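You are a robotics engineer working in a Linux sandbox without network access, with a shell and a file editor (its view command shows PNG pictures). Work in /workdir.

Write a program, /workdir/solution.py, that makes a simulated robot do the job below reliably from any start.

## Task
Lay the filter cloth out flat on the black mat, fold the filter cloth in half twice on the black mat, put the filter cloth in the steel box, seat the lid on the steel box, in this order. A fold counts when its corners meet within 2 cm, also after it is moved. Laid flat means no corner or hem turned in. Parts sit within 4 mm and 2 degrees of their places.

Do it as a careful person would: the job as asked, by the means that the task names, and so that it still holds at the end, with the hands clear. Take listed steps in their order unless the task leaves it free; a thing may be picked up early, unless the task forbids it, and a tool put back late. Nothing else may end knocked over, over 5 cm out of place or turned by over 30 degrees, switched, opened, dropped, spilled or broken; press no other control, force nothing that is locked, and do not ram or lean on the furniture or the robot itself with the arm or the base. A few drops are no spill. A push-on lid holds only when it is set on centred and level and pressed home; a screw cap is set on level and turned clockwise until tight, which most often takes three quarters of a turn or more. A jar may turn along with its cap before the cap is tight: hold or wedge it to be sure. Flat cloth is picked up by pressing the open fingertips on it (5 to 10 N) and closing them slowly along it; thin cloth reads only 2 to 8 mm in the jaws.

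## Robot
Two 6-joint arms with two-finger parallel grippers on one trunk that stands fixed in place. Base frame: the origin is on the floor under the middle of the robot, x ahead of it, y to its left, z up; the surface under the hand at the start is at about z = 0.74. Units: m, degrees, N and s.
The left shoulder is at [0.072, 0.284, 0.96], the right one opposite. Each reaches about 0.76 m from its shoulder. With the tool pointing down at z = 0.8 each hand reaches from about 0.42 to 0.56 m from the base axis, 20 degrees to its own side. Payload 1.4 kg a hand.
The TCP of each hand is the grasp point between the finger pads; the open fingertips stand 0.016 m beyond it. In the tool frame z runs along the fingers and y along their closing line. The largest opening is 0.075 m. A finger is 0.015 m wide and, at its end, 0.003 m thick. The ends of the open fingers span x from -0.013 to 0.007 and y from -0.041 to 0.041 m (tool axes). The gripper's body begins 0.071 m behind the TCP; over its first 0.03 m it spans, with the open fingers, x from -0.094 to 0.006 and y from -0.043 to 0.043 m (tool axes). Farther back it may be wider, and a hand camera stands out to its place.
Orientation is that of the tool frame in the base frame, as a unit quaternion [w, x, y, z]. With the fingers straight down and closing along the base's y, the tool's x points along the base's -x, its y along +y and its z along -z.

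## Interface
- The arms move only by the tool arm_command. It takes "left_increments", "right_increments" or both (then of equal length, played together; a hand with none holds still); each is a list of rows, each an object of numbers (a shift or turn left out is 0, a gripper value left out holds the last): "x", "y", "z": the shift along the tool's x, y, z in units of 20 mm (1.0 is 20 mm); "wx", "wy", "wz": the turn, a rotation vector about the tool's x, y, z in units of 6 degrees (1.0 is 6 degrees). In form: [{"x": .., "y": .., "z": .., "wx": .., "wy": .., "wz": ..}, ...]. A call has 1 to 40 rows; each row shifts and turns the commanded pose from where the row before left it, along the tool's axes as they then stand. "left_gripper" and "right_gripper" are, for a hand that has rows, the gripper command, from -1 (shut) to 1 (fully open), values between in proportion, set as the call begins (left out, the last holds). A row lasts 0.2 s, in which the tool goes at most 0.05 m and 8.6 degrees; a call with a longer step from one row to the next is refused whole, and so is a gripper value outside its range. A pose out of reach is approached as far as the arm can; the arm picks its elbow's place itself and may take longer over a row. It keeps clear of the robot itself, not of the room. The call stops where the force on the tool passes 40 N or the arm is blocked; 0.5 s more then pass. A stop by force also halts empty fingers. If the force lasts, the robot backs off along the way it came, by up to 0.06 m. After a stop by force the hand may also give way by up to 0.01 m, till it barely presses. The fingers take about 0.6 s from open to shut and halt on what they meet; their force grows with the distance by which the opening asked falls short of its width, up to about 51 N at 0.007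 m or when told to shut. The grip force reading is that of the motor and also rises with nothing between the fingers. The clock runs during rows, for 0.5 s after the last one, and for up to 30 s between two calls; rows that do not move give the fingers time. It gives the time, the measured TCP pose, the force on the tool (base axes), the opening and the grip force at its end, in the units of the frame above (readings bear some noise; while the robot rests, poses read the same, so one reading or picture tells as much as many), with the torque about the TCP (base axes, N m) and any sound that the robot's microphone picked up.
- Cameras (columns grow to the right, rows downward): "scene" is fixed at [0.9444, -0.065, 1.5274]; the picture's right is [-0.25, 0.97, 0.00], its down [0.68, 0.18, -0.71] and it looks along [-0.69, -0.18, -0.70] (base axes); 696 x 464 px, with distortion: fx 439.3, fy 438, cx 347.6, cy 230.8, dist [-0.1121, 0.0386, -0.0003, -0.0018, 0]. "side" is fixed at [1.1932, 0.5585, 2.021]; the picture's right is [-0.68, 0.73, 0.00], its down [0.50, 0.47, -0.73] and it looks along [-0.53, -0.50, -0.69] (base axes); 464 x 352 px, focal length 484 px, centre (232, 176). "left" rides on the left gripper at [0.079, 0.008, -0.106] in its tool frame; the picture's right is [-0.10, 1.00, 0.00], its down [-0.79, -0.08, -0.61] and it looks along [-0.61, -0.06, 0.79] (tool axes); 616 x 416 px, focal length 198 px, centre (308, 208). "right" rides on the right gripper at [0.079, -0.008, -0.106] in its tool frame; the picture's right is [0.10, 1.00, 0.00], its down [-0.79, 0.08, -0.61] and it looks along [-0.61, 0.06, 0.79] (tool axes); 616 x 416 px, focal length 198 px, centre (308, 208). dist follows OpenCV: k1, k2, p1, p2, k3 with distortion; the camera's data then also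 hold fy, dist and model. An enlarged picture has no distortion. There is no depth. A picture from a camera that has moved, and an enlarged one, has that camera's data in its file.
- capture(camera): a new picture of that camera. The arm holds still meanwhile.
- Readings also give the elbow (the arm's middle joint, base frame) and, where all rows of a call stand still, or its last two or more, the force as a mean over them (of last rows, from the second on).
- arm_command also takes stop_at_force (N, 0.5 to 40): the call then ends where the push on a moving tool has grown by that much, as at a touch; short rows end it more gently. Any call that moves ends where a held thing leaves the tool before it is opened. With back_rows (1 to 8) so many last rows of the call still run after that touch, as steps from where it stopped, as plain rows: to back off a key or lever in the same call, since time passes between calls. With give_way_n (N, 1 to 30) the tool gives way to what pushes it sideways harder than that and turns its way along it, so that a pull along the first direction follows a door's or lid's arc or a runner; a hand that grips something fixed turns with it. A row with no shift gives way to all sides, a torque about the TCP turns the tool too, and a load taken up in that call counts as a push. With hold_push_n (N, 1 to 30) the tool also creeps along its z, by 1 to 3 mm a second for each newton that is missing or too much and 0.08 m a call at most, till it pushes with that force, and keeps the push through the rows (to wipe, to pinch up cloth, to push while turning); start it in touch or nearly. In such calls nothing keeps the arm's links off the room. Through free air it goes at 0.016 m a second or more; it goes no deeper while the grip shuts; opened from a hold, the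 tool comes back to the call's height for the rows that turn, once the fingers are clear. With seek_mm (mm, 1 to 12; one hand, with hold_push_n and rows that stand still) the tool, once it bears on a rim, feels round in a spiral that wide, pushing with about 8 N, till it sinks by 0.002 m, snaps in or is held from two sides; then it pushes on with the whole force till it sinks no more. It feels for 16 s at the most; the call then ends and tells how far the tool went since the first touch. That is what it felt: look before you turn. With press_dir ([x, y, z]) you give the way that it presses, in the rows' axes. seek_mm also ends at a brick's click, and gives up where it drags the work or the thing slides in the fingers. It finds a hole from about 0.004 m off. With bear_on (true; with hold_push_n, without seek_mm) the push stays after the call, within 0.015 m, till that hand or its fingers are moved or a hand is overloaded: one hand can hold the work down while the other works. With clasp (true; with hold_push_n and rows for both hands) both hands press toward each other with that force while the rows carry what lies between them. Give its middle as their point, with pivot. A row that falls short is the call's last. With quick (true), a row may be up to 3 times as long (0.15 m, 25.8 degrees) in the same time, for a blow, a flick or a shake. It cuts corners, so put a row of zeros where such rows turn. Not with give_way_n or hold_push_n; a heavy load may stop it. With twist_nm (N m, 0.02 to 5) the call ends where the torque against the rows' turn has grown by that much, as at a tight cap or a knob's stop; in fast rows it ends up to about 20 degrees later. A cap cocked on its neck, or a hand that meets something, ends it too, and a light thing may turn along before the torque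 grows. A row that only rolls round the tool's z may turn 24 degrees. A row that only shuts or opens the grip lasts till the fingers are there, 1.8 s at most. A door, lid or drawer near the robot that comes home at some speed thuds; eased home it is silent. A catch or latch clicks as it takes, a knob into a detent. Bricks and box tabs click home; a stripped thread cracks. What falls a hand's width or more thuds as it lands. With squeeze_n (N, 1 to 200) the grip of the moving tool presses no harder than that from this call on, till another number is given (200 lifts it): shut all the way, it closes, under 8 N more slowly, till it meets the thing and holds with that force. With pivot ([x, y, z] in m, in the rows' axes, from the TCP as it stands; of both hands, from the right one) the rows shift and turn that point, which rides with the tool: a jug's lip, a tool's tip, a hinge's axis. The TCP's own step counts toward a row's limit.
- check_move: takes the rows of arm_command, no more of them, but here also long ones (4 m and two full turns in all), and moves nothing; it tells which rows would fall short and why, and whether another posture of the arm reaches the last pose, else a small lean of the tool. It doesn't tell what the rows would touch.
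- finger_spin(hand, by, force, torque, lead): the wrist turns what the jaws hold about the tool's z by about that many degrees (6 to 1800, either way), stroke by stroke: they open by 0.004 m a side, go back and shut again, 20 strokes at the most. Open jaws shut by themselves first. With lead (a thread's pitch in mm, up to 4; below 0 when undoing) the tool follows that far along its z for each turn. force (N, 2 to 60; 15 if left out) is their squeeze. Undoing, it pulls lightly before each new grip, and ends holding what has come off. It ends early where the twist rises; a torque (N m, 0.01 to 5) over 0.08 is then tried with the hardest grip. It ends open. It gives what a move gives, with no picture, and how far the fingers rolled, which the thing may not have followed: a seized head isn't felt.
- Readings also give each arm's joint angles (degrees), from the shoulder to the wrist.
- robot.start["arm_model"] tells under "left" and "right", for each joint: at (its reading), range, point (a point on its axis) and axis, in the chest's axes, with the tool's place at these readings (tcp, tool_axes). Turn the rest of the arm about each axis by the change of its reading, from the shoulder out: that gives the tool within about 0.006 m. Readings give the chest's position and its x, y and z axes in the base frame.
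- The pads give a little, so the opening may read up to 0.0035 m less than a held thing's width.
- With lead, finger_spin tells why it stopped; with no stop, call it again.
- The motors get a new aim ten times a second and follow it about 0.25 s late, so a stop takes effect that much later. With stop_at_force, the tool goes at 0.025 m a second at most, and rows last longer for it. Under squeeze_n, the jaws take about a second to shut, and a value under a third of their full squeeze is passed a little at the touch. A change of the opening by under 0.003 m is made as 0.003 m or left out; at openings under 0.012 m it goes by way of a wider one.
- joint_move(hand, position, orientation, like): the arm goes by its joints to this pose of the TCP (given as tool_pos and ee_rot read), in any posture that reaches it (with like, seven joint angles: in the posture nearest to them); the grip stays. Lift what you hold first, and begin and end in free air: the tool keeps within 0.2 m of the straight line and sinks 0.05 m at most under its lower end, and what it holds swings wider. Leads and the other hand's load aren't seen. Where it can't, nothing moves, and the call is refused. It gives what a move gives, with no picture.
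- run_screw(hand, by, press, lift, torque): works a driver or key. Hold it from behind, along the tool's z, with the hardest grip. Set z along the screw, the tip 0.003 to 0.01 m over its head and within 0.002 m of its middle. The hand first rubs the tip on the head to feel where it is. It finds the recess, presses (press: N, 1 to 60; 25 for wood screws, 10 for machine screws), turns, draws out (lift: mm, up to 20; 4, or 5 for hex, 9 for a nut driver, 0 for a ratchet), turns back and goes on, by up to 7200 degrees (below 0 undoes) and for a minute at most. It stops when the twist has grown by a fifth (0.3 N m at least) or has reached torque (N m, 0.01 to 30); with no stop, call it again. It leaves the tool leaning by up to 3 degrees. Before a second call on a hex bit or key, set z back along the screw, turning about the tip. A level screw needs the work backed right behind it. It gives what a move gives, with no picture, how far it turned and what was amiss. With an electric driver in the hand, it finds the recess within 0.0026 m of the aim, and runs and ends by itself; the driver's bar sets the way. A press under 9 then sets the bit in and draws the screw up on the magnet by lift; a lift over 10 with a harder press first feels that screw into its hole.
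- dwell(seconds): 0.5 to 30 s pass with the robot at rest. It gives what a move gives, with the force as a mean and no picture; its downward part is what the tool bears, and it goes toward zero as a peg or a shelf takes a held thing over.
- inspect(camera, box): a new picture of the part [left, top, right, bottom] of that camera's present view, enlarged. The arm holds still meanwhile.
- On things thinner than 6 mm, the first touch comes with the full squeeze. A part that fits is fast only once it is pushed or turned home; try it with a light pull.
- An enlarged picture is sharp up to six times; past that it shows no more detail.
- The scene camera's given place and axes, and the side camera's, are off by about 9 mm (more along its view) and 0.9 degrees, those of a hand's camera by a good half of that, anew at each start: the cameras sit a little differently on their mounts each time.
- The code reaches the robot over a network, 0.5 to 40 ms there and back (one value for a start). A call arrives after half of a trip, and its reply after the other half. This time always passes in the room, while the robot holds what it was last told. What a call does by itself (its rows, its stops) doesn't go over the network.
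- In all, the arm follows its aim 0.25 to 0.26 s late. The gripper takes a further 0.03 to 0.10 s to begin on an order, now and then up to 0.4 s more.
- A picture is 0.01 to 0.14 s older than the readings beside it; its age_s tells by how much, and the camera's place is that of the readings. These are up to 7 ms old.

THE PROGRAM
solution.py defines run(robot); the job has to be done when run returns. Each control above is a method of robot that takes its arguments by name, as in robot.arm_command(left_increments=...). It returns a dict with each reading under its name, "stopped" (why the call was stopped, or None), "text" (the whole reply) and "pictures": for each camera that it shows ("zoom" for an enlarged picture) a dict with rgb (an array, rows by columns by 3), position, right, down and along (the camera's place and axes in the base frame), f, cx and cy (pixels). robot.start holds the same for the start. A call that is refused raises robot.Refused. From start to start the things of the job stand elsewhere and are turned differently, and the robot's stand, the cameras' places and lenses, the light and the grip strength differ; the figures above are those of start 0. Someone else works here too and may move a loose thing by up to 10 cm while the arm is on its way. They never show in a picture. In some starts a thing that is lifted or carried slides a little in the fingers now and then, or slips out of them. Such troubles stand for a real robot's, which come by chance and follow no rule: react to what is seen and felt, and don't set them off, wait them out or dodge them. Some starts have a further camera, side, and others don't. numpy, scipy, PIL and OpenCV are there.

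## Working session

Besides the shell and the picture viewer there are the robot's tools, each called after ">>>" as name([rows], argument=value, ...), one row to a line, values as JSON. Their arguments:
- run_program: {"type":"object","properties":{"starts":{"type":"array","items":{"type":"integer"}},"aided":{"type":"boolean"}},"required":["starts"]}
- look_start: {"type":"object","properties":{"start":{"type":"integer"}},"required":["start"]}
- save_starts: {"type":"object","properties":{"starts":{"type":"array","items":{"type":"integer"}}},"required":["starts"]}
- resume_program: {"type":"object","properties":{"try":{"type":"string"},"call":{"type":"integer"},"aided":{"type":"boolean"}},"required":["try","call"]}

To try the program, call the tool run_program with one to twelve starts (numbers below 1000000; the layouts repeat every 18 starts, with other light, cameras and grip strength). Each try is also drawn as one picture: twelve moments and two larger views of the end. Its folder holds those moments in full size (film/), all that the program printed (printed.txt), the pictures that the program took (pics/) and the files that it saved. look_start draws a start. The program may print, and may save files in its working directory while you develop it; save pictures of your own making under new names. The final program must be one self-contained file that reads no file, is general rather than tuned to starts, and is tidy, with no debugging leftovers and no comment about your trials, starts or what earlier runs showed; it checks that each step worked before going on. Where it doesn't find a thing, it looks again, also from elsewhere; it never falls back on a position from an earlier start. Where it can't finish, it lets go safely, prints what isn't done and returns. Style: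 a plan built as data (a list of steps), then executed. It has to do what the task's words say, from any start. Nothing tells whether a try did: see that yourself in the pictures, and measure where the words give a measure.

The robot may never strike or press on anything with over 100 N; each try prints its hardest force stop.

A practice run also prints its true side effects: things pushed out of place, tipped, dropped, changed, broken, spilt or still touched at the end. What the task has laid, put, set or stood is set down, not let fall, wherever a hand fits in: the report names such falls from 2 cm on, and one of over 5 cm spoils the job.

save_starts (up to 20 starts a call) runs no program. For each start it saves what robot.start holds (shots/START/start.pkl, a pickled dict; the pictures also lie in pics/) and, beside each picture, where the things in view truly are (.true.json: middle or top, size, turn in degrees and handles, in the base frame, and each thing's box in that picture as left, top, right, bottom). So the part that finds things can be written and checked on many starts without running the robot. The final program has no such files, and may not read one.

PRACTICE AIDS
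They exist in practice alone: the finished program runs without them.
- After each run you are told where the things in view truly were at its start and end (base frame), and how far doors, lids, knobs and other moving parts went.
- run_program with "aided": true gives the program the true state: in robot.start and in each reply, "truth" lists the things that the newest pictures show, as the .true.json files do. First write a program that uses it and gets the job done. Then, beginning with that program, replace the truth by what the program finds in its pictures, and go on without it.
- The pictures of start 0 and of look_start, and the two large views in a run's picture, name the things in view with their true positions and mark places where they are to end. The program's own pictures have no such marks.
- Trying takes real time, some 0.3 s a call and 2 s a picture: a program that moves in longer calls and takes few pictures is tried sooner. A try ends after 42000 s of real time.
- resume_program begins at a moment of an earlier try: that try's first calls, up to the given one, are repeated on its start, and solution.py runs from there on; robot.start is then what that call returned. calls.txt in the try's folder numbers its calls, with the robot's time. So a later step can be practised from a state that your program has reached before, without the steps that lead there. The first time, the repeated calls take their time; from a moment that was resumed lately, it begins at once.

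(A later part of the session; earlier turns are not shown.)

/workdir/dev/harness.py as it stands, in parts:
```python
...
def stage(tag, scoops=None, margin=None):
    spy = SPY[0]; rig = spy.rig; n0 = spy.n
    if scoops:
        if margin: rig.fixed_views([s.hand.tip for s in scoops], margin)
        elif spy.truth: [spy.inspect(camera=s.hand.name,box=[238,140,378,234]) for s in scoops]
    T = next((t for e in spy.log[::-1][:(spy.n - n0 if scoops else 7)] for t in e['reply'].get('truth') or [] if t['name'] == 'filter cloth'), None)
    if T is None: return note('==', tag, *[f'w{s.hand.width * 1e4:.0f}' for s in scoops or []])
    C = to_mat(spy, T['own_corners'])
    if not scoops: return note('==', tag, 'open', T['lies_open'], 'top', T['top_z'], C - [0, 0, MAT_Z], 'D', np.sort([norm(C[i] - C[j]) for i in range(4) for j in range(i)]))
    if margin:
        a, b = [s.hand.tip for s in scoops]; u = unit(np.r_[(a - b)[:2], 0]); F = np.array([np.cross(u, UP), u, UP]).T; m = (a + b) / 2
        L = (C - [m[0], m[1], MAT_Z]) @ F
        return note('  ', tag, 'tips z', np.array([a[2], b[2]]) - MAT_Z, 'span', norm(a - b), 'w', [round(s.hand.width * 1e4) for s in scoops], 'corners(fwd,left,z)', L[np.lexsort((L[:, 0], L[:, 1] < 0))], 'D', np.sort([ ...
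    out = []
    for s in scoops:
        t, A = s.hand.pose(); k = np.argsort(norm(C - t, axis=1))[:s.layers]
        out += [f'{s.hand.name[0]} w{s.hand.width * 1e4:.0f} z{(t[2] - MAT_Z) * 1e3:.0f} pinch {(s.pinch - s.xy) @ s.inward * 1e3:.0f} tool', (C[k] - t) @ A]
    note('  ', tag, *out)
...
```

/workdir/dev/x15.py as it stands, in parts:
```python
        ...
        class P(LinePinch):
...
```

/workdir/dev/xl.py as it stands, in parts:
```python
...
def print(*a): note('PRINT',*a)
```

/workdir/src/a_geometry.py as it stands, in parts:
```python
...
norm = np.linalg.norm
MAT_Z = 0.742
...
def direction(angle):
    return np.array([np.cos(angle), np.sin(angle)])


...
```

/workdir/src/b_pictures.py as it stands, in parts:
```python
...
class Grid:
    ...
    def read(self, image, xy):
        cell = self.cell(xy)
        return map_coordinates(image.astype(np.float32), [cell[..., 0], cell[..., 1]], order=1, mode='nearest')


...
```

View /workdir/dev/t.png

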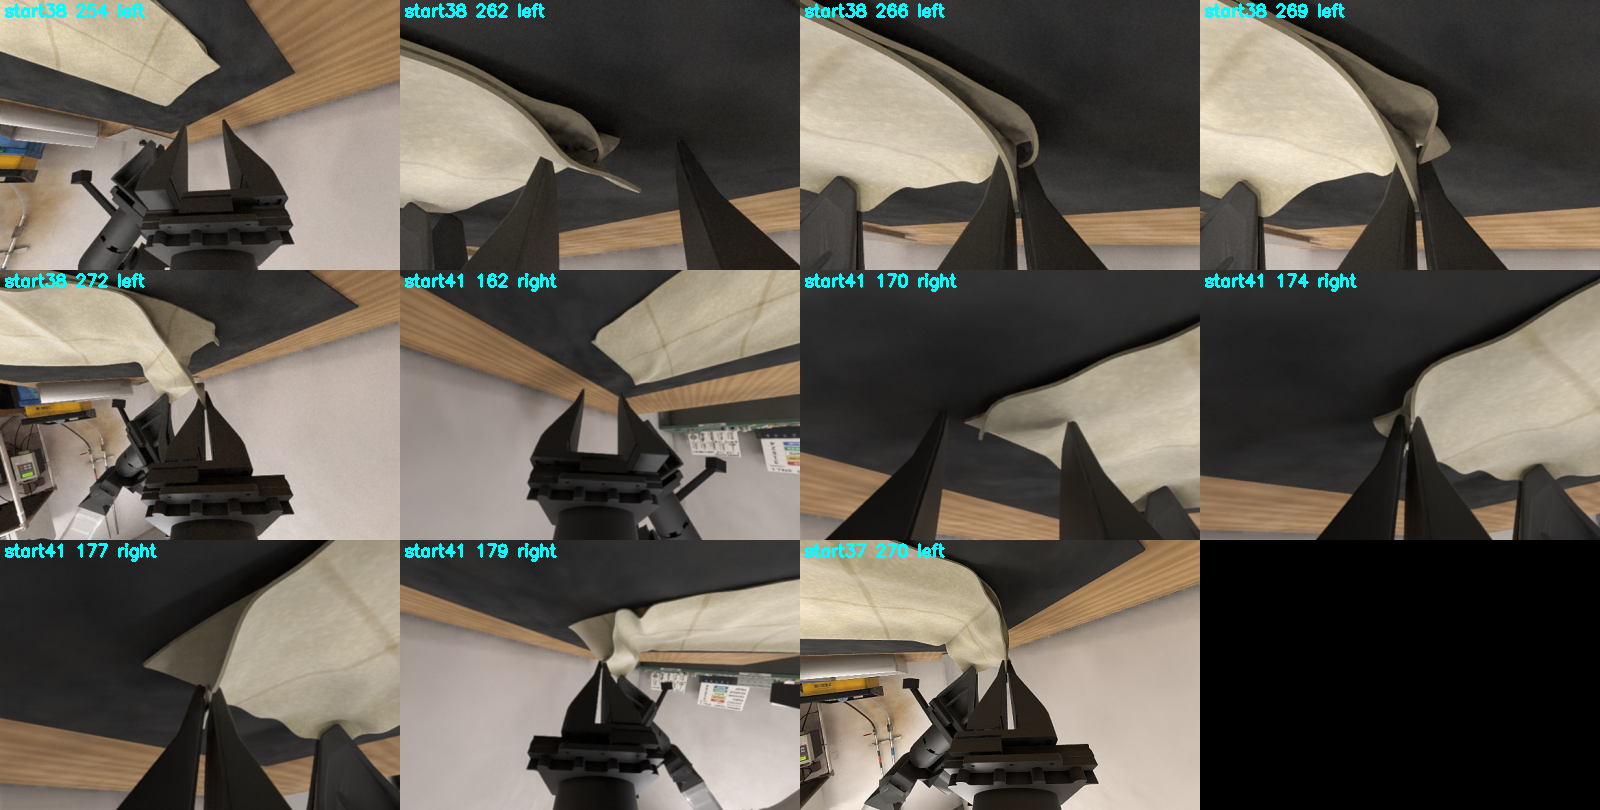

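```bash
cd /workdir; ls runs | tr '\n' ' '; du -sh runs
```

```text
002_start3 003_start14 003_start3 003_start7 004_start3 004_start5 005_start15 005_start16 005_start2 005_start5 005_start6 005_start8 006_start1 006_start10 006_start17 006_start3 006_start5 006_start7 007_start5 007_start7 008_start1 008_start11 008_start12 008_start13 008_start16 008_start17 008_start2 008_start3 008_start4 008_start6 008_start8 008_start9 009_start17 010_start1 010_start10 010_start12 010_start13 010_start14 010_start17 010_start2 010_start4 010_start5 010_start7 010_start8 010_start9 011_start0 011_start1 011_start11 011_start12 011_start3 011_start4 011_start8 011_start9 012_start1 012_start10 012_start12 012_start13 012_start14 012_start17 012_start2 012_start4 012_start5 012_start7 012_start8 012_start9 013_start17 014_start17 015_start17 016_start17 017_start0 017_start1 017_start11 017_start12 017_start14 017_start16 017_start2 017_start3 017_start4 017_start6 017_start8 017_start9 018_start1 018_start10 018_start12 018_start13 018_start14 018_start17 018_start2 018_start3 018_start4 018_start5 018_start7 018_start8 019_start6 020_start1 020_start10 020_start12 020_start13 020_start14 020_start17 020_start2 020_start3 020_start4 020_start5 020_start7 020_start8 021_start1 021_start10 021_start12 021_start13 021_start14 021_start15 021_start17 021_start2 021_start4 021_start5 021_start7 021_start8 022_start1 023_start2 024_start1 024_start10 024_start12 024_start13 024_start14 024_start15 024_start17 024_start2 024_start4 024_start5 024_start7 024_start8 025_start17 026_start1 026_start10 026_start12 026_start13 026_start14 026_start15 026_start17 026_start2 026_start4 026_start5 026_start7 026_start8 027_start1 028_start2 029_start1 029_start10 029_start12 029_start13 029_start14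 029_start15 029_start16 029_start2 029_start4 029_start5 029_start7 029_start9 030_start1 030_start10 030_start12 030_start13 030_start14 030_start17 030_start2 030_start4 030_start5 030_start7 030_start8 030_start9 031_start10 032_start12 033_start19 033_start20 033_start22 033_start23 033_start25 033_start27 033_start28 033_start30 033_start31 033_start32 033_start33 033_start35 034_start37 034_start38 034_start40 034_start41 034_start43 034_start45 034_start46 034_start48 034_start49 034_start50 034_start51 034_start53 3.2G	runs
```

```bash
cd /workdir && cat > dev/an70.py <<'E'
# multi-layer hem-corner scoops: geometry against outcome
exec(open('/workdir/dev/load.py').read())
import os
R=[]
for f in sorted(glob.glob('runs/*/log.pkl')):
    run=f.split('/')[1]
    if run<'020': continue
    try: D=pickle.load(open(f,'rb'))
    except Exception: continue
    X=D.get('extra'); X=X if isinstance(X,list) else (X or {}).get('more')
    if not isinstance(X,list): continue
    for r in X:
        if not isinstance(r,dict) or r.get('layers',1)<2 or 'held' not in r or 'C' not in r.get('down',{}) or 'C' not in r['held']: continue
        r=dict(r); r['run']=run; R.append(r)
pickle.dump(R,open('dev/multi.pkl','wb')); print(len(R))
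E
python3 dev/an70.py
cat > dev/an71.py <<'E'
exec(open('/workdir/dev/load.py').read())
R=pickle.load(open('dev/multi.pkl','rb')); want=int(sys.argv[1]); rows=[]
for r in R:
    if r['layers']!=want: continue
    C=r['down']['C']; t,A=r['down']['pose']; k=np.argsort(norm(C-t,axis=1))[:want]
    if norm(C[k,:2]-t[:2],axis=1).max()>.05: continue
    h,B=r['held']['pose']; L=(r['held']['C'][k]-h)@B; sgn=np.sign(-r['inward']@B[:2,1]); o=np.argsort(-L[:,1]*sgn-L[:,2]*.01)
    zs=C[k,2]; o=np.argsort(zs); k=k[o]; L=L[o]
    f=direction(r['facing']); d=C[k,:2]-t[:2]
    ok=(r['held']['C'][k][:,2]>h[2]-.006)&(np.abs(L[:,1])<.008)
    rows.append((np.degrees(r['tilt'])>20,not ok.all(),f"{r['run']:12} {r['kind'][:8]:8} {r['hand'][0]} tilt{np.degrees(r['tilt']):3.0f} sw{np.degrees(r['swing']):3.0f} op{r['opening']*1e3:.0f} st{r['step']*1e3:.1f} ld{r['lead']*1e3:2.0f} | "+' '.join(f"{'SW'[i%2]} in{(r['opening']/2+dd@r['inward'])*1e3:3.0f} lat{dd@f*1e3:3.0f} z{(z-MAT_Z)*1e3:3.0f} ->d{-l[2]*1e3:3.0f}{'  ' if g else ' X'}|" for i,dd,z,l,g in zip(k,d,C[k,2],L,ok))+f" w{r['held']['w']*1e4:.0f}"))
for r in sorted(rows): print(r[2])
E
python3 dev/an71.py 2
```

```text
121
029_start2   near     l tilt  0 sw-22 op38 st1.5 ld15 | S in 16 lat -8 z  2 ->d 12  | W in 12 lat  4 z  3 ->d  1  | w24
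029_start5   near     r tilt  0 sw  0 op38 st1.5 ld 0 | S in  7 lat  1 z  7 ->d 15  | W in 36 lat 23 z 15 ->d 21  | w25
029_start7   near     r tilt  0 sw  0 op38 st2.3 ld 0 | S in  8 lat -1 z  3 ->d 13  | W in 29 lat 14 z 13 ->d 16  | w25
029_start15  near     l tilt  0 sw-45 op38 st1.5 ld 8 | W in 10 lat  6 z  1 ->d  2  | S in 30 lat-11 z  1 ->d-13 X| w20
029_start2   near     l tilt  0 sw -0 op38 st3.2 ld15 | S in 11 lat-35 z  1 ->d  3 X| W in 30 lat 44 z  1 ->d-11 X| w20
029_start2   near     l tilt  0 sw-22 op38 st3.2 ld 0 | W in  1 lat 27 z  1 ->d-12 X| S in 13 lat-45 z  2 ->d-13 X| w24
029_start7   near     r tilt  0 sw  0 op48 st1.5 ld 8 | W in 42 lat  7 z  0 ->d  4  | S in 19 lat-20 z 17 ->d -1 X| w29
029_start7   near     r tilt  0 sw 22 op48 st1.5 ld 0 | W in -6 lat 13 z  0 ->d -7 X| S in 11 lat-33 z  5 ->d 24  | w32
029_start10  F2       r tilt 36 sw  0 op38 st2.0 ld10 | S in  5 lat -9 z  4 ->d  9  | W in  5 lat -5 z  6 ->d  8  | w25
029_start12  F2       r tilt 32 sw  0 op38 st2.0 ld10 | W in 12 lat -6 z  5 ->d  6  | S in 14 lat  3 z  6 ->d  4  | w22
029_start13  F2       l tilt 36 sw  0 op38 st2.8 ld 4 | S in 10 lat -7 z  7 ->d  4  | W in 32 lat-14 z 11 ->d 11  | w21
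029_start14  F2       l tilt 34 sw  0 op38 st2.0 ld10 | W in 20 lat-13 z  7 ->d  8  | S in  1 lat -7 z 18 ->d 15  | w24
029_start2   far      l tilt 32 sw 22 op48 st2.3 ld 8 | W in  7 lat -3 z  7 ->d 10  | S in  7 lat -0 z 14 ->d 21  | w24
029_start5   far      r tilt 30 sw -0 op48 st2.3 ld 0 | W in 17 lat -6 z 18 ->d 24  | S in -0 lat  9 z 18 ->d 20  | w27
029_start7   far      r tilt 28 sw-22 op38 st3.2 ld 8 | W in  7 lat  6 z  1 ->d -5  | S in 10 lat 14 z 12 ->d  0  | w32
029_start7   far      r tilt 36 sw -0 op38 st3.2 ld15 | W in 16 lat -8 z 10 ->d  8  | S in 12 lat  0 z 15 ->d  9  | w23
029_start9   F2       r tilt 40 sw  0 op38 st2.8 ld10 | S in  9 lat -8 z  1 ->d  7  | W in  4 lat -3 z  1 ->d  4  | w24
033_start19  Scoop    l tilt 32 sw  0 op40 st2.4 ld 8 | S in  5 lat -2 z  1 ->d  1  | W in  8 lat -1 z  3 ->d  1  | w25
033_start25  Scoop    r tilt 40 sw  0 op40 st2.4 ld 8 | S in  9 lat -5 z 16 ->d 11  | W in  8 lat-21 z 17 ->d 24  | w26
033_start27  Scoop    r tilt 48 sw  0 op40 st2.4 ld 8 | S in  5 lat-11 z  8 ->d 15  | W in 10 lat-25 z 12 ->d 29  | w26
033_start28  Scoop    r tilt 40 sw  0 op40 st2.4 ld 8 | S in  8 lat -2 z  1 ->d  1  | W in 12 lat -5 z  3 ->d  5  | w25
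033_start30  Scoop    r tilt 34 sw  0 op40 st2.4 ld 8 | S in  7 lat -2 z  3 ->d  6  | W in 12 lat-10 z  4 ->d  8  | w22
033_start31  Scoop    l tilt 36 sw  0 op40 st2.4 ld 8 | W in 15 lat -2 z  4 ->d  7  | S in  6 lat -7 z  8 ->d  6  | w30
033_start32  Scoop    l tilt 34 sw  0 op40 st3.4 ld 8 | W in  8 lat -6 z  7 ->d  7  | S in  7 lat -7 z  9 ->d 17  | w23
033_start33  Scoop    l tilt 36 sw  0 op40 st1.7 ld 8 | S in 11 lat-17 z 10 ->d 19  | W in 19 lat-18 z 15 ->d 26  | w24
033_start35  Scoop    r tilt 38 sw  0 op40 st2.4 ld 8 | S in  7 lat -1 z  1 ->d  3  | W in 19 lat  1 z 11 ->d  5  | w25
034_start37  Scoop    l tilt 34 sw  0 op40 st2.4 ld 8 | W in 16 lat -5 z 10 ->d 10  | S in  5 lat-14 z 13 ->d 26  | w24
034_start38  Scoop    l tilt 40 sw  0 op40 st2.4 ld 8 | W in 26 lat-15 z 10 ->d 15  | S in 12 lat-16 z 19 ->d 20  | w18
034_start48  Scoop    r tilt 34 sw  0 op40 st2.4 ld 8 | S in  3 lat -5 z  2 ->d 12  | W in 23 lat-16 z 10 ->d 22  | w27
034_start49  Scoop    r tilt 30 sw  0 op40 st2.4 ld 8 | W in 10 lat -7 z  1 ->d  5  | S in  7 lat -2 z  2 ->d -3  | w24
034_start53  Scoop    l tilt 28 sw  0 op40 st2.4 ld 8 | W in  5 lat -2 z  4 ->d  5  | S in  7 lat -1 z  5 ->d  9  | w25
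029_start15  far      l tilt 30 sw 45 op38 st1.5 ld 8 | W in  0 lat-11 z  5 ->d  5 X| S in  1 lat -5 z  7 ->d 23  | w18
029_start2   far      l tilt 32 sw  0 op48 st2.3 ld 8 | W in 41 lat -7 z  0 ->d -3 X| S in -5 lat-18 z  7 ->d -7 X| w20
029_start2   far      l tilt 32 sw 45 op48 st1.5 ld 0 | W in 25 lat-18 z  2 ->d  6 X| S in-13 lat  9 z 12 ->d-15 X| w24
029_start5   far      r tilt 24 sw -0 op38 st2.3 ld 8 | S in -2 lat  2 z  1 ->d -1  | W in 39 lat 36 z  1 ->d-26 X| w23
029_start7   far      r tilt 30 sw-45 op48 st2.3 ld15 | W in 23 lat  3 z  3 ->d -8 X| S in-13 lat 12 z 12 ->d-11 X| w23
029_start9   F2       r tilt 40 sw  0 op38 st2.0 ld10 | S in  8 lat-11 z  2 ->d  2 X| W in  9 lat-11 z 11 ->d 10  | w24
030_start5   F2       r tilt 38 sw  0 op48 st8.4 ld 7 | W in 20 lat -4 z  1 ->d  2  | S in 18 lat-13 z  3 ->d  2 X| w17
033_start32  Scoop    l tilt 30 sw  0 op40 st2.4 ld 8 | W in -9 lat -5 z  0 ->d -1 X| S in-11 lat -1 z  1 ->d -3 X| w0
033_start33  Scoop    l tilt 32 sw  0 op40 st2.4 ld 8 | S in 15 lat -9 z  1 ->d -4 X| W in 19 lat -4 z 13 ->d 14  | w18
033_start33  Scoop    l tilt 36 sw  0 op40 st3.2 ld 8 | S in 12 lat -8 z  1 ->d -7 X| W in 10 lat-20 z 16 ->d 26  | w18
034_start41  Scoop    r tilt 36 sw  0 op40 st2.4 ld 8 | S in  8 lat  1 z  1 ->d -6 X| W in 14 lat -9 z 12 ->d 15  | w23
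```

```bash
cd /workdir && python3 dev/an71.py 4 | cut -c1-220
```

```text
033_start19  Scoop    r tilt  0 sw  0 op48 st4.0 ld 6 | W in 20 lat -9 z  1 ->d -1  | S in 18 lat  5 z  3 ->d  9  | S in 29 lat  2 z  8 ->d 18  | W in 28 lat -5 z 14 ->d 20  | w41
033_start25  Scoop    r tilt  0 sw  0 op56 st5.5 ld 6 | W in 24 lat-11 z  3 ->d 11  | S in 19 lat -9 z  6 ->d 12  | S in 36 lat-13 z  7 ->d 14  | W in 26 lat  1 z 13 ->d  9  | w36
033_start28  Scoop    r tilt  0 sw  0 op48 st7.0 ld12 | W in 15 lat -4 z  1 ->d  3  | W in 34 lat  2 z 12 ->d 10  | S in 18 lat  0 z 13 ->d 24  | S in 36 lat -2 z 17 ->d 20  | w42
033_start31  Scoop    r tilt  0 sw  0 op48 st5.5 ld12 | S in 16 lat  8 z  3 ->d  5  | W in 18 lat -6 z  5 ->d  8  | W in 25 lat  3 z 12 ->d 11  | S in 25 lat  5 z 13 ->d 24  | w41
033_start33  Scoop    r tilt  0 sw  0 op56 st7.0 ld 6 | W in 29 lat-14 z  1 ->d -0  | S in 15 lat  3 z  5 ->d 17  | S in 28 lat -6 z 10 ->d 20  | W in 21 lat-15 z 10 ->d  6  | w41
033_start35  Scoop    r tilt  0 sw  0 op56 st5.5 ld 6 | W in 22 lat -2 z  1 ->d  1  | S in 23 lat  6 z  3 ->d  3  | W in 26 lat -7 z  8 ->d 14  | S in 34 lat -2 z  9 ->d 19  | w41
034_start37  Scoop    r tilt  0 sw  0 op50 st5.0 ld12 | W in 14 lat  2 z  1 ->d  0  | S in 18 lat-10 z  2 ->d  6  | W in 31 lat -0 z  6 ->d 18  | S in 13 lat  4 z  7 ->d 18  | w38
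034_start48  Scoop    r tilt  0 sw  0 op50 st5.0 ld12 | S in 27 lat-19 z  3 ->d  5  | W in 21 lat  2 z  5 ->d 10  | W in 23 lat 10 z  7 ->d  7  | S in 23 lat -0 z 11 ->d 17  | w30
034_start49  Scoop    r tilt  0 sw  0 op50 st5.0 ld12 | S in  8 lat  0 z  1 ->d  9  | W in 14 lat 15 z  8 ->d 12  | W in 25 lat  9 z  9 ->d 17  | S in 10 lat -3 z 14 ->d 17  | w38
034_start53  Scoop    r tilt  6 sw  0 op50 st5.0 ld12 | S in 13 lat-12 z  1 ->d  5  | W in 15 lat -2 z  4 ->d  4  | S in  7 lat -5 z  4 ->d  6  | W in 21 lat  2 z 10 ->d 24  | w36
033_start25  Scoop    r tilt  0 sw  0 op48 st4.0 ld12 | W in 46 lat -4 z  0 ->d-10 X| W in 19 lat  5 z  1 ->d  2  | S in 30 lat  6 z  1 ->d -8 X| S in  9 lat -9 z 13 ->d 17  | w37
033_start25  Scoop    r tilt  0 sw  0 op48 st5.5 ld 6 | W in 21 lat -7 z  1 ->d  2 X| S in 10 lat -0 z  1 ->d  1  | W in 17 lat 10 z  3 ->d  4  | S in 16 lat -5 z 11 ->d 26  | w37
033_start25  Scoop    r tilt  0 sw  0 op56 st7.0 ld 6 | W in 21 lat  5 z  1 ->d  1  | S in 34 lat 12 z  1 ->d-11 X| W in 52 lat -2 z  1 ->d-17 X| S in  5 lat -1 z  6 ->d 15  | w41
033_start25  Scoop    r tilt  0 sw  0 op56 st7.0 ld 6 | W in 30 lat -3 z  1 ->d -3 X| S in 17 lat  0 z  1 ->d  2 X| W in 18 lat  8 z  1 ->d  2  | S in  8 lat -4 z 12 ->d 18  | w32
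033_start27  Scoop    r tilt  0 sw  0 op48 st7.0 ld 6 | W in 34 lat -6 z  0 ->d-23 X| S in 12 lat -5 z  5 ->d-10 X| W in 25 lat  8 z 10 ->d -3 X| S in 32 lat -3 z 10 ->d 10  | w17
033_start30  Scoop    r tilt  0 sw  0 op48 st4.0 ld 6 | W in 34 lat  1 z  1 ->d -7 X| S in 13 lat  0 z  1 ->d  2  | S in 37 lat-10 z  1 ->d -9 X| W in 24 lat 17 z 10 ->d 22  | w29
033_start30  Scoop    r tilt  0 sw  0 op48 st5.5 ld 6 | S in 64 lat-14 z  1 ->d-33 X| W in 62 lat -3 z  1 ->d-32 X| S in 22 lat-11 z  3 ->d-16 X| W in 25 lat  8 z 12 ->d-10 X| w0
033_start30  Scoop    r tilt  0 sw  0 op48 st7.0 ld 6 | S in 17 lat -6 z  1 ->d-10 X| W in 18 lat  5 z  3 ->d -9 X| S in 12 lat -1 z  5 ->d  5  | W in 25 lat 12 z  7 ->d  6  | w16
033_start30  Scoop    r tilt  0 sw  0 op48 st7.7 ld 6 | S in 20 lat -7 z  1 ->d-18 X| W in 62 lat  1 z  1 ->d-35 X| S in 64 lat-10 z  1 ->d-37 X| W in 23 lat 12 z  8 ->d-10 X| w80
```

```bash
cd /workdir && for r in $(ls runs | grep -E '^03[34]'); do awk '/#### /{f=0} /#### fold the cloth in half [0-9]/{f=1} f' runs/$r/notes.txt | grep -E "hanging|laid|== area|limp|swept|span" | sed "s/^/${r#03}/" | sed 's/ D .*//; s/corners(fwd,left,z)//' | cut -c1-200; done | awk '{print}' | head -150
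```

```text
3_start19[105 131s]   swept w21 lag 1 z2.5
3_start19[127 158s]   swept w24 lag 2 z-0.2
3_start19[130 164s]   span [287, 297]
3_start19[132 164s]    hanging tips z [168, 160] span 0.293 w [22, 21]  [[-27, 156, 25], [6, 168, 20], [-23, -148, 4], [8, -157, 11]]
3_start19[135 168s]    laid tips z [12, 9] span 0.292 w [24, 21]  [[139, 166, 1], [146, 166, 4], [150, -160, 3], [153, -160, 1]]
3_start19[144 175s] == area 0.0503 open 0.510 top 0.755 [[195, 145, 1], [-132, 138, 1], [-131, 145, 4], [195, 142, 3]]
3_start19[381 427s]   swept w22 lag 3 z2.3
3_start19[391 444s]   swept w22 lag 2 z-0.7
3_start19[394 450s]   span [283, 296]
3_start19[396 450s]    hanging tips z [170, 166] span 0.292 w [22, 21]  [[-17, 149, 34], [-3, 164, 23], [3, -157, 20], [21, -146, 18]]
3_start19[399 454s]    laid tips z [13, 8] span 0.292 w [22, 21]  [[127, 149, 1], [142, 163, 1], [143, -165, 3], [150, -151, 10]]
3_start19[408 461s] == area 0.0461 open 0.500 top 0.757 [[-132, 139, 1], [-118, 125, 1], [196, 142, 3], [182, 149, 10]]
3_start25[179 219s]   swept w20 lag 0 z3.3
3_start25[193 240s]   swept w24 lag 2 z0.1
3_start25[196 246s]   span [291, 299]
3_start25[198 246s]    hanging tips z [170, 163] span 0.295 w [24, 20]  [[-6, 167, 23], [11, 162, 23], [-8, -153, 13], [-3, -149, 16]]
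3_start25[201 250s]    laid tips z [13, 12] span 0.294 w [24, 20]  [[-143, 165, 8], [-138, 158, 5], [-146, -155, 19], [-134, -164, 13]]
3_start25[210 257s] == area 0.0497 open 0.510 top 0.760 [[-138, -55, 7], [183, -55, 18], [192, -43, 12], [-131, -50, 5]]
3_start27[224 276s]   swept w0 lag 1 z1.7
3_start27[244 300s]   swept w23 lag -1 z1.1
3_start27[266 326s]   swept w0 lag -7 z1.5
3_start27[290 352s]   swept w23 lag 0 z-0.9
3_start27[293 357s]   span [287, 301]
3_start27[295 357s]    hanging tips z [168, 176] span 0.297 w [23, 23]  [[-2, 159, 19], [17, 141, 32], [-16, -152, 31], [-1, -164, 37]]
3_start27[298 362s]    laid tips z [12, 22] span 0.297 w [23, 23]  [[-141, 165, 4], [-125, 149, 1], [-141, -151, 11], [-134, -163, 5]]
3_start27[307 368s] == area 0.0498 open 0.500 top 0.759 [[-214, -53, 4], [102, -50, 11], [114, -43, 5], [-198, -37, 1]]
3_start28[282 342s]   swept w22 lag -3 z5.0
3_start28[296 363s]   swept w21 lag -1 z0.2
3_start28[299 369s]   span [285, 294]
3_start28[301 369s]    hanging tips z [171, 163] span 0.290 w [21, 22]  [[-19, 158, 30], [17, 162, 30], [2, -145, 22], [7, -147, 14]]
3_start28[304 373s]    laid tips z [17, 9] span 0.287 w [21, 22]  [[-143, 162, 16], [-142, 165, 1], [-145, -159, 1], [-144, -154, 3]]
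3_start28[313 380s] == area 0.0483 open 0.480 top 0.758 [[177, -52, 1], [172, -51, 3], [-144, -52, 16], [-147, -52, 1]]
3_start30[159 195s]   swept w22 lag 0 z3.8
3_start30[170 205s] == area 0.0996 open 0.950 top 0.756 [[136, 177, 1], [-185, 159, 10], [-165, -160, 9], [158, -115, 7]]
3_start30[220 271s]   swept w22 lag -3 z2.0
3_start30[234 292s]   swept w22 lag -2 z-0.3
3_start30[237 298s]   span [292, 302]
3_start30[239 298s]    hanging tips z [169, 125] span 0.301 w [22, 22]  [[17, 173, 28], [36, 177, 32], [-16, -141, 2], [5, -131, 1]]
3_start30[242 302s]    laid tips z [11, 7] span 0.301 w [22, 22]  [[-146, 165, 9], [-143, 172, 1], [-150, -152, 4], [-147, -161, 3]]
3_start30[251 309s] == area 0.0505 open 0.510 top 0.755 [[-187, -46, 1], [137, -46, 4], [146, -43, 3], [-180, -49, 9]]
3_start31[239 287s]   swept w22 lag 0 z1.0
3_start31[253 307s]   swept w24 lag 1 z3.8
3_start31[256 313s]   span [291, 303]
3_start31[258 313s]    hanging tips z [169, 167] span 0.299 w [24, 22]  [[-18, 158, 22], [-5, 155, 20], [3, -154, 32], [8, -159, 20]]
3_start31[261 317s]    laid tips z [14, 9] span 0.297 w [24, 22]  [[139, 163, 7], [148, 158, 6], [139, -156, 3], [148, -159, 10]]
3_start31[270 324s] == area 0.0510 open 0.500 top 0.757 [[-179, 91, 6], [-184, 83, 7], [137, 88, 10], [134, 79, 3]]
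3_start32[307 374s]   swept w23 lag 0 z0.0
3_start32[321 394s]   swept w23 lag -2 z-0.4
3_start32[324 400s]   span [291, 303]
3_start32[326 400s]    hanging tips z [168, 167] span 0.299 w [23, 23]  [[-7, 166, 22], [3, 158, 18], [13, -148, 24], [24, -157, 26]]
3_start32[329 404s]    laid tips z [11, 9] span 0.300 w [23, 23]  [[137, 172, 5], [148, 162, 2], [141, -149, 18], [145, -154, 27]]
3_start32[338 411s] == area 0.0495 open 0.500 top 0.768 [[190, 135, 26], [185, 131, 17], [-136, 131, 5], [-126, 142, 3]]
3_start33[118 153s]   swept w23 lag -1 z0.1
3_start33[136 178s]   swept w18 lag 1 z-1.5
3_start33[139 185s]   span [291, 298]
3_start33[141 185s]    hanging tips z [168, 160] span 0.294 w [17, 23]  [[-15, 164, 30], [-1, 173, 23], [5, -148, 15], [22, -148, 19]]
3_start33[144 189s]    laid tips z [14, 4] span 0.292 w [17, 23]  [[123, 159, 1], [143, 171, 5], [144, -153, 14], [148, -153, 1]]
3_start33[153 196s] == area 0.0505 open 0.510 top 0.757 [[-182, 141, 4], [-170, 121, 1], [142, 141, 1], [142, 137, 14]]
3_start35[197 245s]   swept w22 lag 1 z1.4
3_start35[215 270s]   swept w24 lag 0 z-0.4
3_start35[218 276s]   span [290, 298]
3_start35[220 276s]    hanging tips z [168, 160] span 0.294 w [23, 22]  [[-10, 162, 20], [0, 163, 19], [-21, -152, 23], [-9, -146, 8]]
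3_start35[223 280s]    laid tips z [12, 7] span 0.296 w [23, 22]  [[-143, 165, 2], [-140, 168, 1], [-152, -158, 2], [-142, -152, 12]]
3_start35[232 287s] == area 0.0503 open 0.510 top 0.754 [[141, -59, 2], [135, -49, 12], [-182, -57, 2], [-185, -54, 1]]
4_start37[202 216s]   limp 0 hem 1 plans 1
4_start37[210 230s]   swept w23 lag -1 z3.2
4_start37[228 254s]   swept w22 lag 3 z-0.3
4_start37[231 261s]   span [288, 297]
4_start37[233 261s]    hanging tips z [166, 156] span 0.293 w [22, 23]  [[-6, 166, 19], [-6, 170, 19], [-6, -149, 20], [9, -151, 8]]
4_start37[236 265s]    laid tips z [10, 7] span 0.292 w [22, 23]  [[142, 164, 2], [149, 163, 2], [129, -157, 10], [143, -158, 15]]
4_start37[245 272s] == area 0.0451 open 0.490 top 0.757 [[192, 136, 14], [190, 122, 10], [-130, 142, 2], [-129, 149, 2]]
4_start38[200 235s]   limp 0 hem 1 plans 1
4_start38[212 254s]   swept w23 lag -2 z2.2
4_start38[227 276s]   swept w67 lag 3 z0.2
4_start38[230 282s]   span [288, 299]
4_start38[232 282s]    hanging tips z [168, 151] span 0.296 w [67, 23]  [[-15, 170, 20], [10, 165, 19], [2, -152, 3], [3, -141, 2]]
4_start38[235 287s]    laid tips z [12, 5] span 0.293 w [67, 23]  [[148, 164, 1], [151, 162, 2], [137, -155, 13], [150, -163, 16]]
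4_start38[244 294s] == area 0.0497 open 0.500 top 0.758 [[-220, 141, 1], [-218, 144, 2], [107, 148, 16], [99, 135, 12]]
4_start40[217 222s]   limp 1.000 hem 1 plans 1
4_start40[237 247s]   swept w22 lag 1 z3.4
4_start40[251 268s]   swept w0 lag 3 z-3.9
4_start40[275 295s]   swept w0 lag 2 z-3.7
4_start40[300 323s]   swept w78 lag 1 z-3.5
4_start40[314 338s] == area 0.0530 open 0.530 top 0.766 [[-186, -44, 1], [-155, 174, 9], [132, 50, 19], [128, 11, 2]]
4_start40[400 428s]   limp 0 hem 1 plans 1
4_start40[408 442s]   swept w21 lag 0 z1.9
4_start40[426 467s]   swept w0 lag 3 z-3.4
4_start40[442 486s]   swept w0 lag 1 z-3.7
4_start40[462 509s]   swept w22 lag 2 z-4.1
4_start40[465 515s]   span [288, 294]
4_start40[467 515s]    hanging tips z [170, 159] span 0.290 w [22, 19]  [[-14, 165, 21], [12, 164, 24], [-12, -154, 15], [35, -147, 15]]
4_start40[470 520s]    laid tips z [13, 4] span 0.290 w [22, 19]  [[144, 166, 6], [144, 164, 1], [142, -162, 1], [148, -158, 10]]
4_start40[479 526s] == area 0.0501 open 0.510 top 0.763 [[-220, 143, 6], [104, 148, 9], [108, 141, 1], [-218, 143, 1]]
4_start41[98 104s]   limp 0 hem -1 plans 2
4_start41[118 131s]   swept w21 lag 5 z2.8
4_start41[132 152s]   swept w23 lag -5 z1.3
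4_start41[135 158s]   span [286, 299]
4_start41[137 158s]    hanging tips z [168, 163] span 0.295 w [23, 21]  [[-2, 165, 21], [23, 154, 23], [-9, -152, 17], [19, -163, 23]]
4_start41[140 162s]    laid tips z [12, 4] span 0.296 w [23, 21]  [[-145, 166, 2], [-142, 162, 1], [-145, -155, 11], [-142, -165, 1]]
4_start41[149 168s] == area 0.0478 open 0.500 top 0.765 [[-197, -51, 2], [123, -49, 11], [133, -45, 1], [-194, -48, 1]]
4_start45[132 144s]   limp 0 hem -1 plans 1
4_start45[144 161s]   swept w21 lag 1 z1.5
4_start45[162 186s]   swept w24 lag -1 z-2.2
4_start45[165 192s]   span [287, 296]
4_start45[167 192s]    hanging tips z [168, 161] span 0.292 w [24, 21]  [[-14, 163, 25], [10, 155, 26], [4, -157, 19], [6, -150, 24]]
4_start45[170 196s]    laid tips z [12, 6] span 0.291 w [24, 21]  [[-139, 167, 14], [-133, 162, 6], [-149, -155, 1], [-142, -162, 2]]
4_start45[179 202s] == area 0.0476 open 0.500 top 0.767 [[-218, -50, 14], [-213, -44, 6], [110, -49, 2], [104, -57, 1]]
4_start48[190 197s]   limp 0 hem -1 plans 2
4_start48[210 224s]   swept w21 lag -1 z3.2
4_start48[225 245s]   swept w72 lag -1 z-0.8
4_start48[228 252s]   span [287, 303]
4_start48[230 252s]    hanging tips z [168, 162] span 0.299 w [59, 21]  [[-5, 171, 34], [-3, 162, 13], [-2, -140, 19], [12, -156, 7]]
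4_start48[233 256s]    laid tips z [13, 9] span 0.298 w [59, 21]  [[-153, 162, 5], [-133, 169, 5], [-150, -163, 2], [-145, -143, 9]]
4_start48[242 262s] == area 0.0521 open 0.520 top 0.760 [[146, -50, 2], [126, -46, 9], [-186, -35, 5], [-178, -55, 5]]
4_start49[172 167s]   limp -1.000 hem -1 plans 2
4_start49[184 185s]   swept w22 lag 1 z3.8
4_start49[206 213s]   swept w19 lag -1 z0.8
4_start49[209 219s]   span [289, 295]
4_start49[211 219s]    hanging tips z [168, 149] span 0.292 w [19, 22]  [[-2, 169, 24], [12, 179, 22], [-11, -145, 3], [11, -130, 1]]
4_start49[214 224s]    laid tips z [11, 4] span 0.289 w [19, 22]  [[-144, 174, 1], [-142, 166, 9], [-153, -149, 3], [-150, -156, 4]]
4_start49[223 230s] == area 0.0508 open 0.500 top 0.755 [[-200, -49, 1], [-192, -47, 9], [129, -51, 4], [123, -54, 3]]
4_start50[355 297s]   limp -1.000 hem 1 plans 1
4_start50[363 311s]   swept w23 lag -1 z4.0
4_start50[385 339s]   swept w0 lag -3 z-0.8
4_start50[401 361s]   swept w8 lag 4 z-0.8
4_start50[421 384s]   swept w0 lag -1 z-1.3
4_start50[434 396s] == area 0.0994 open 0.940 top 0.767 [[187, -134, 1], [195, 147, 7], [-124, 182, 2], [-133, -129, 12]]
4_start51[172 184s]   limp 0 hem 1 plans 1
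4_start51[188 208s]   swept w21 lag -1 z1.6
4_start51[206 233s]   swept w0 lag -1 z-3.0
4_start51[226 256s]   swept w0 lag -3 z-2.7
4_start51[246 280s]   swept w0 lag 1 z-2.8
4_start51[259 292s] == area 0.0970 open 0.930 top 0.766 [[157, -119, 1], [-169, -123, 1], [-169, 182, 2], [154, 163, 2]]
4_start51[384 388s]   limp 1.000 hem 1 plans 2
4_start51[400 412s]   swept w21 lag 2 z2.5
4_start51[414 434s]   swept w0 lag 1 z-3.4
4_start51[438 461s]   swept w0 lag 0 z-3.2
4_start51[458 485s]   swept w22 lag 1 z-3.7
4_start51[463 494s]   span [287, 299]
4_start51[465 494s]    hanging tips z [169, 195] span 0.296 w [22, 21]  [[-17, 151, 42], [9, 150, 32], [-8, -161, 49], [10, -170, 57]]
4_start51[468 498s]    laid tips z [11, 5] span 0.292 w [22, 21]  [[134, 174, 1], [144, 163, 14], [149, -156, 6], [152, -151, 1]]
4_start51[477 505s] == area 0.0510 open 0.510 top 0.770 [[-186, 127, 1], [139, 144, 1], [143, 140, 6], [-175, 137, 14]]
4_start53[172 179s]   limp 1.000 hem 1 plans 2
4_start53[192 205s]   swept w22 lag -1 z2.5
4_start53[210 230s]   swept w22 lag -1 z-0.6
4_start53[213 236s]   span [293, 305]
4_start53[215 236s]    hanging tips z [170, 154] span 0.301 w [22, 22]  [[-13, 173, 27], [18, 168, 25], [-8, -145, 1], [23, -149, 12]]
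4_start53[218 240s]    laid tips z [11, 4] span 0.296 w [22, 22]  [[144, 172, 1], [145, 168, 10], [150, -154, 5], [153, -154, 4]]
4_start53[227 247s] == area 0.0504 open 0.510 top 0.755 [[136, 85, 5], [136, 88, 4], [-190, 82, 1], [-186, 83, 10]]
```

```bash
cd /workdir && cat > dev/an72.py <<'E'
# what F2 does to each corner: (ahead,out) in mm
import sys,re,numpy as np,glob
np.set_printoptions(linewidth=250)
for f in sorted(sum((glob.glob(f'/workdir/runs/{p}*/notes.txt') for p in sys.argv[1:]),[])):
    tag=''; flat=None; order=None; F1=None; end=None; goal=None
    for l in open(f):
        if '####' in l: tag=l.split('#### ')[1].strip()
        m=re.search(r'fold plan [\d.]+ (\[.*?\]) (\[.*?\])',l)
        if m: goal=[np.array(eval(m[1])),np.array(eval(m[2]))]
        m=re.search(r'snap end.*?(\[\[.*?\]\]).*tips (\[.*?\]) (\[.*?\])',l)
        if m: end=np.array(eval(m[1]),float); tips=[np.array(eval(m[2])),np.array(eval(m[3]))]
        m=re.search(r'== area [\d.]+ open ([\d.]+).*?(\[\[.*?\]\])',l)
        if not m: continue
        C=np.array(eval(m[2]),float); o=float(m[1])
        if o>.96: flat=C; order=None; continue
        if flat is not None and .47<o<.54 and order is None:
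            near=flat[:,0]<flat[:,0].mean(); hem=np.sign(C[:,1].mean()-flat[:,1].mean()); bottom=(flat[:,1]-flat[:,1].mean())*hem<0
            try: order=[int(np.flatnonzero((near==a)&(bottom==b))[0]) for a,b in((1,1),(1,0),(0,0),(0,1))]
            except IndexError: flat=None; continue
        if order and .47<o<.54: F1=C; end=None; continue
        if order and o<.3 and end is not None and F1 is not None:
            g=lambda P:'(%3d %3d z%2d)'%(P[0],P[1]*hem,P[2]); k=0 if hem>0 else 1; G=np.r_[goal[k],0]
            A,E,B=F1[order],end[order],C[order]
            if np.ptp(B[:,:2],axis=0).max()<60:
              print(f"{f.split('/')[3]:12} hem{hem:+.0f} nb{'SW'[order[0]%2]} far B-T {g(A[3]-A[2])} | NB",g(A[0]-G),g(E[0]-G),g(B[0]-G),'NT',g(A[1]-G),g(E[1]-G),g(B[1]-G),'| FT',g(E[2]-G),g(B[2]-G),'FB',g(E[3]-G),g(B[3]-G),'hand',g(tips[k]-G))
            F1=None
E
python3 dev/an72.py 029 030 031 032 033 034 | sort -k3,3 -s
```

```text
029_start12  hem-1 nbS far B-T ( -5   9 z-1) | NB ( -1  -1 z 2) ( -1  -1 z 1) ( -1  -1 z 1) NT ( 14   5 z 9) ( 17   5 z10) ( 14   6 z 5) | FT (  4 -20 z24) ( -5  -3 z 6) FB ( 16 -13 z19) (  7  -4 z15) hand ( 12 -22 z14)
029_start14  hem+1 nbS far B-T (-19 -10 z 0) | NB (  0   0 z 1) (  0  -1 z 1) (  0  -1 z 1) NT ( 19 -11 z18) ( 25 -15 z11) ( 20 -12 z 7) | FT ( 12 -11 z28) (  0   7 z16) FB ( 31 -11 z16) ( 23  -6 z11) hand ( 18 -24 z15)
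033_start30  hem-1 nbS far B-T ( -9   3 z 1) | NB ( -3   4 z 1) ( -3   4 z 1) ( -3   4 z 1) NT (  4   7 z 9) (  6   8 z 4) (  6  10 z 4) | FT (  6  -8 z21) ( -3  11 z 6) FB ( 17  -1 z18) ( 17   9 z 7) hand ( 11 -14 z13)
033_start32  hem+1 nbS far B-T ( -5  -4 z-9) | NB ( -6  -6 z 5) ( -7  -6 z 4) ( -7  -6 z 4) NT (  4   5 z 3) (  6   4 z 2) (  6   4 z 1) | FT ( 12  -2 z27) (  2  14 z 1) FB ( 16  -9 z20) ( 11   7 z 7) hand ( 14 -18 z14)
034_start37  hem+1 nbS far B-T ( -2 -14 z-4) | NB ( -4  -2 z 2) ( -4  -2 z 3) ( -4  -2 z 2) NT ( -3   5 z 2) (  3   8 z 1) (  2   9 z 1) | FT ( 13  -2 z35) (  3  11 z 7) FB ( 16 -15 z25) ( 12  -6 z 7) hand ( 19 -25 z16)
034_start49  hem-1 nbS far B-T ( -6   3 z-1) | NB ( -1   2 z 1) ( -1   2 z 1) ( -1   2 z 1) NT (  7   0 z 9) ( 14   8 z 8) ( 13   8 z 8) | FT ( 25 -24 z15) ( -2  -2 z14) FB ( 29 -14 z19) ( 15  -4 z 9) hand ( 21 -26 z16)
034_start53  hem+1 nbS far B-T (  0   3 z-1) | NB ( -1  -3 z 1) ( -1  -3 z 1) ( -1  -3 z 1) NT (  3  -2 z10) (  8   1 z 9) (  7   3 z 5) | FT (  9 -16 z28) ( -1   6 z 5) FB ( 18 -15 z21) ( 14   1 z11) hand ( 19 -20 z16)
029_start10  hem-1 nbW far B-T ( -3   3 z-3) | NB (  3 -21 z 9) (  1 -20 z 8) (  1 -20 z 8) NT (  0   0 z14) (  0   2 z 9) (  0   2 z 8) | FT ( 18 -17 z23) ( 11  -4 z18) FB ( 19 -15 z24) ( 13  -3 z13) hand ( 18 -24 z16)
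029_start13  hem+1 nbW far B-T ( 15  10 z-4) | NB (  8  -3 z 1) ( 10  -5 z 1) ( 10  -5 z 1) NT ( -5 -30 z 8) ( -2 -28 z 8) ( -2 -28 z 6) | FT (  9   2 z19) (  9  10 z 9) FB ( 10  -4 z15) (  8   8 z14) hand (  6 -13 z12)
029_start9   hem-1 nbW far B-T ( -9  -1 z-5) | NB (  0   0 z 2) (  0   0 z 3) (  0   0 z 1) NT (  6   3 z 2) (  6   3 z 3) (  6   3 z 3) | FT ( 17 -10 z18) ( -3  -2 z13) FB ( 20  -7 z19) (  9   3 z14) hand ( 16 -16 z15)
033_start19  hem+1 nbW far B-T (  0   3 z-2) | NB ( -4   3 z 1) ( -1   1 z 1) ( -1   1 z 1) NT ( -3  10 z 4) (  7  12 z 5) (  7  12 z 2) | FT ( 16 -18 z18) (  8  -1 z14) FB ( 20 -16 z16) ( 13   3 z 9) hand ( 18 -22 z15)
033_start25  hem-1 nbW far B-T (  9 -12 z-6) | NB (  2  -1 z 5) (  1   0 z 5) (  1   0 z 3) NT ( -5   4 z 7) ( -1   5 z 7) ( -1   5 z 6) | FT ( 19  -1 z30) ( 12   6 z14) FB ( 12 -14 z24) (  7 -11 z 8) hand ( 13 -25 z15)
033_start27  hem-1 nbW far B-T ( 12  -7 z-6) | NB (  7 -11 z 1) (  7 -11 z 1) (  7 -11 z 1) NT ( -9   5 z 4) ( -8   5 z 5) ( -7   5 z 5) | FT ( 32  -1 z32) ( 12   5 z12) FB ( 24 -12 z23) (  9  -9 z13) hand ( 19 -28 z15)
033_start28  hem-1 nbW far B-T (  5   1 z-2) | NB ( -5   1 z 1) ( -5   2 z 1) ( -5   2 z 1) NT ( -2   1 z16) (  1   1 z17) (  0   2 z15) | FT ( 24 -21 z23) ( 13  -8 z14) FB ( 18 -36 z21) ( 10 -15 z19) hand ( 22 -27 z18)
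033_start31  hem+1 nbW far B-T (  3   9 z 7) | NB ( -1  -4 z 7) ( -2  -3 z 7) ( -2  -3 z 6) NT (  4   4 z 6) (  7   8 z 3) (  6   8 z 3) | FT ( 19 -12 z22) (  8  -1 z12) FB ( 24 -12 z19) ( 10   2 z13) hand ( 17 -23 z17)
033_start33  hem+1 nbW far B-T (  8   4 z-7) | NB ( -1 -16 z 1) ( -1 -16 z 1) ( -1 -16 z 1) NT (  1   4 z 9) (  2   4 z 9) (  1   6 z 5) | FT ( 17 -16 z39) ( -4 -12 z 8) FB ( 24 -21 z32) (  3 -13 z12) hand ( 21 -36 z19)
033_start35  hem-1 nbW far B-T (  6  10 z-10) | NB ( -3   3 z 1) ( -1   5 z 1) ( -1   5 z 1) NT (  0   6 z 2) (  6  11 z 2) (  5  11 z 2) | FT (  8 -16 z22) ( -1  -1 z 7) FB ( 17 -15 z16) (  8  -2 z 8) hand ( 15 -22 z14)
034_start48  hem-1 nbW far B-T ( 20   4 z-7) | NB (  5   1 z 5) (  5   1 z 5) (  5   1 z 5) NT ( -3 -19 z 5) ( -4 -18 z 4) ( -5 -18 z 4) | FT ( 20   0 z28) ( 14   6 z 7) FB (  9 -15 z26) (  4  -6 z 9) hand ( 15 -23 z15)
```

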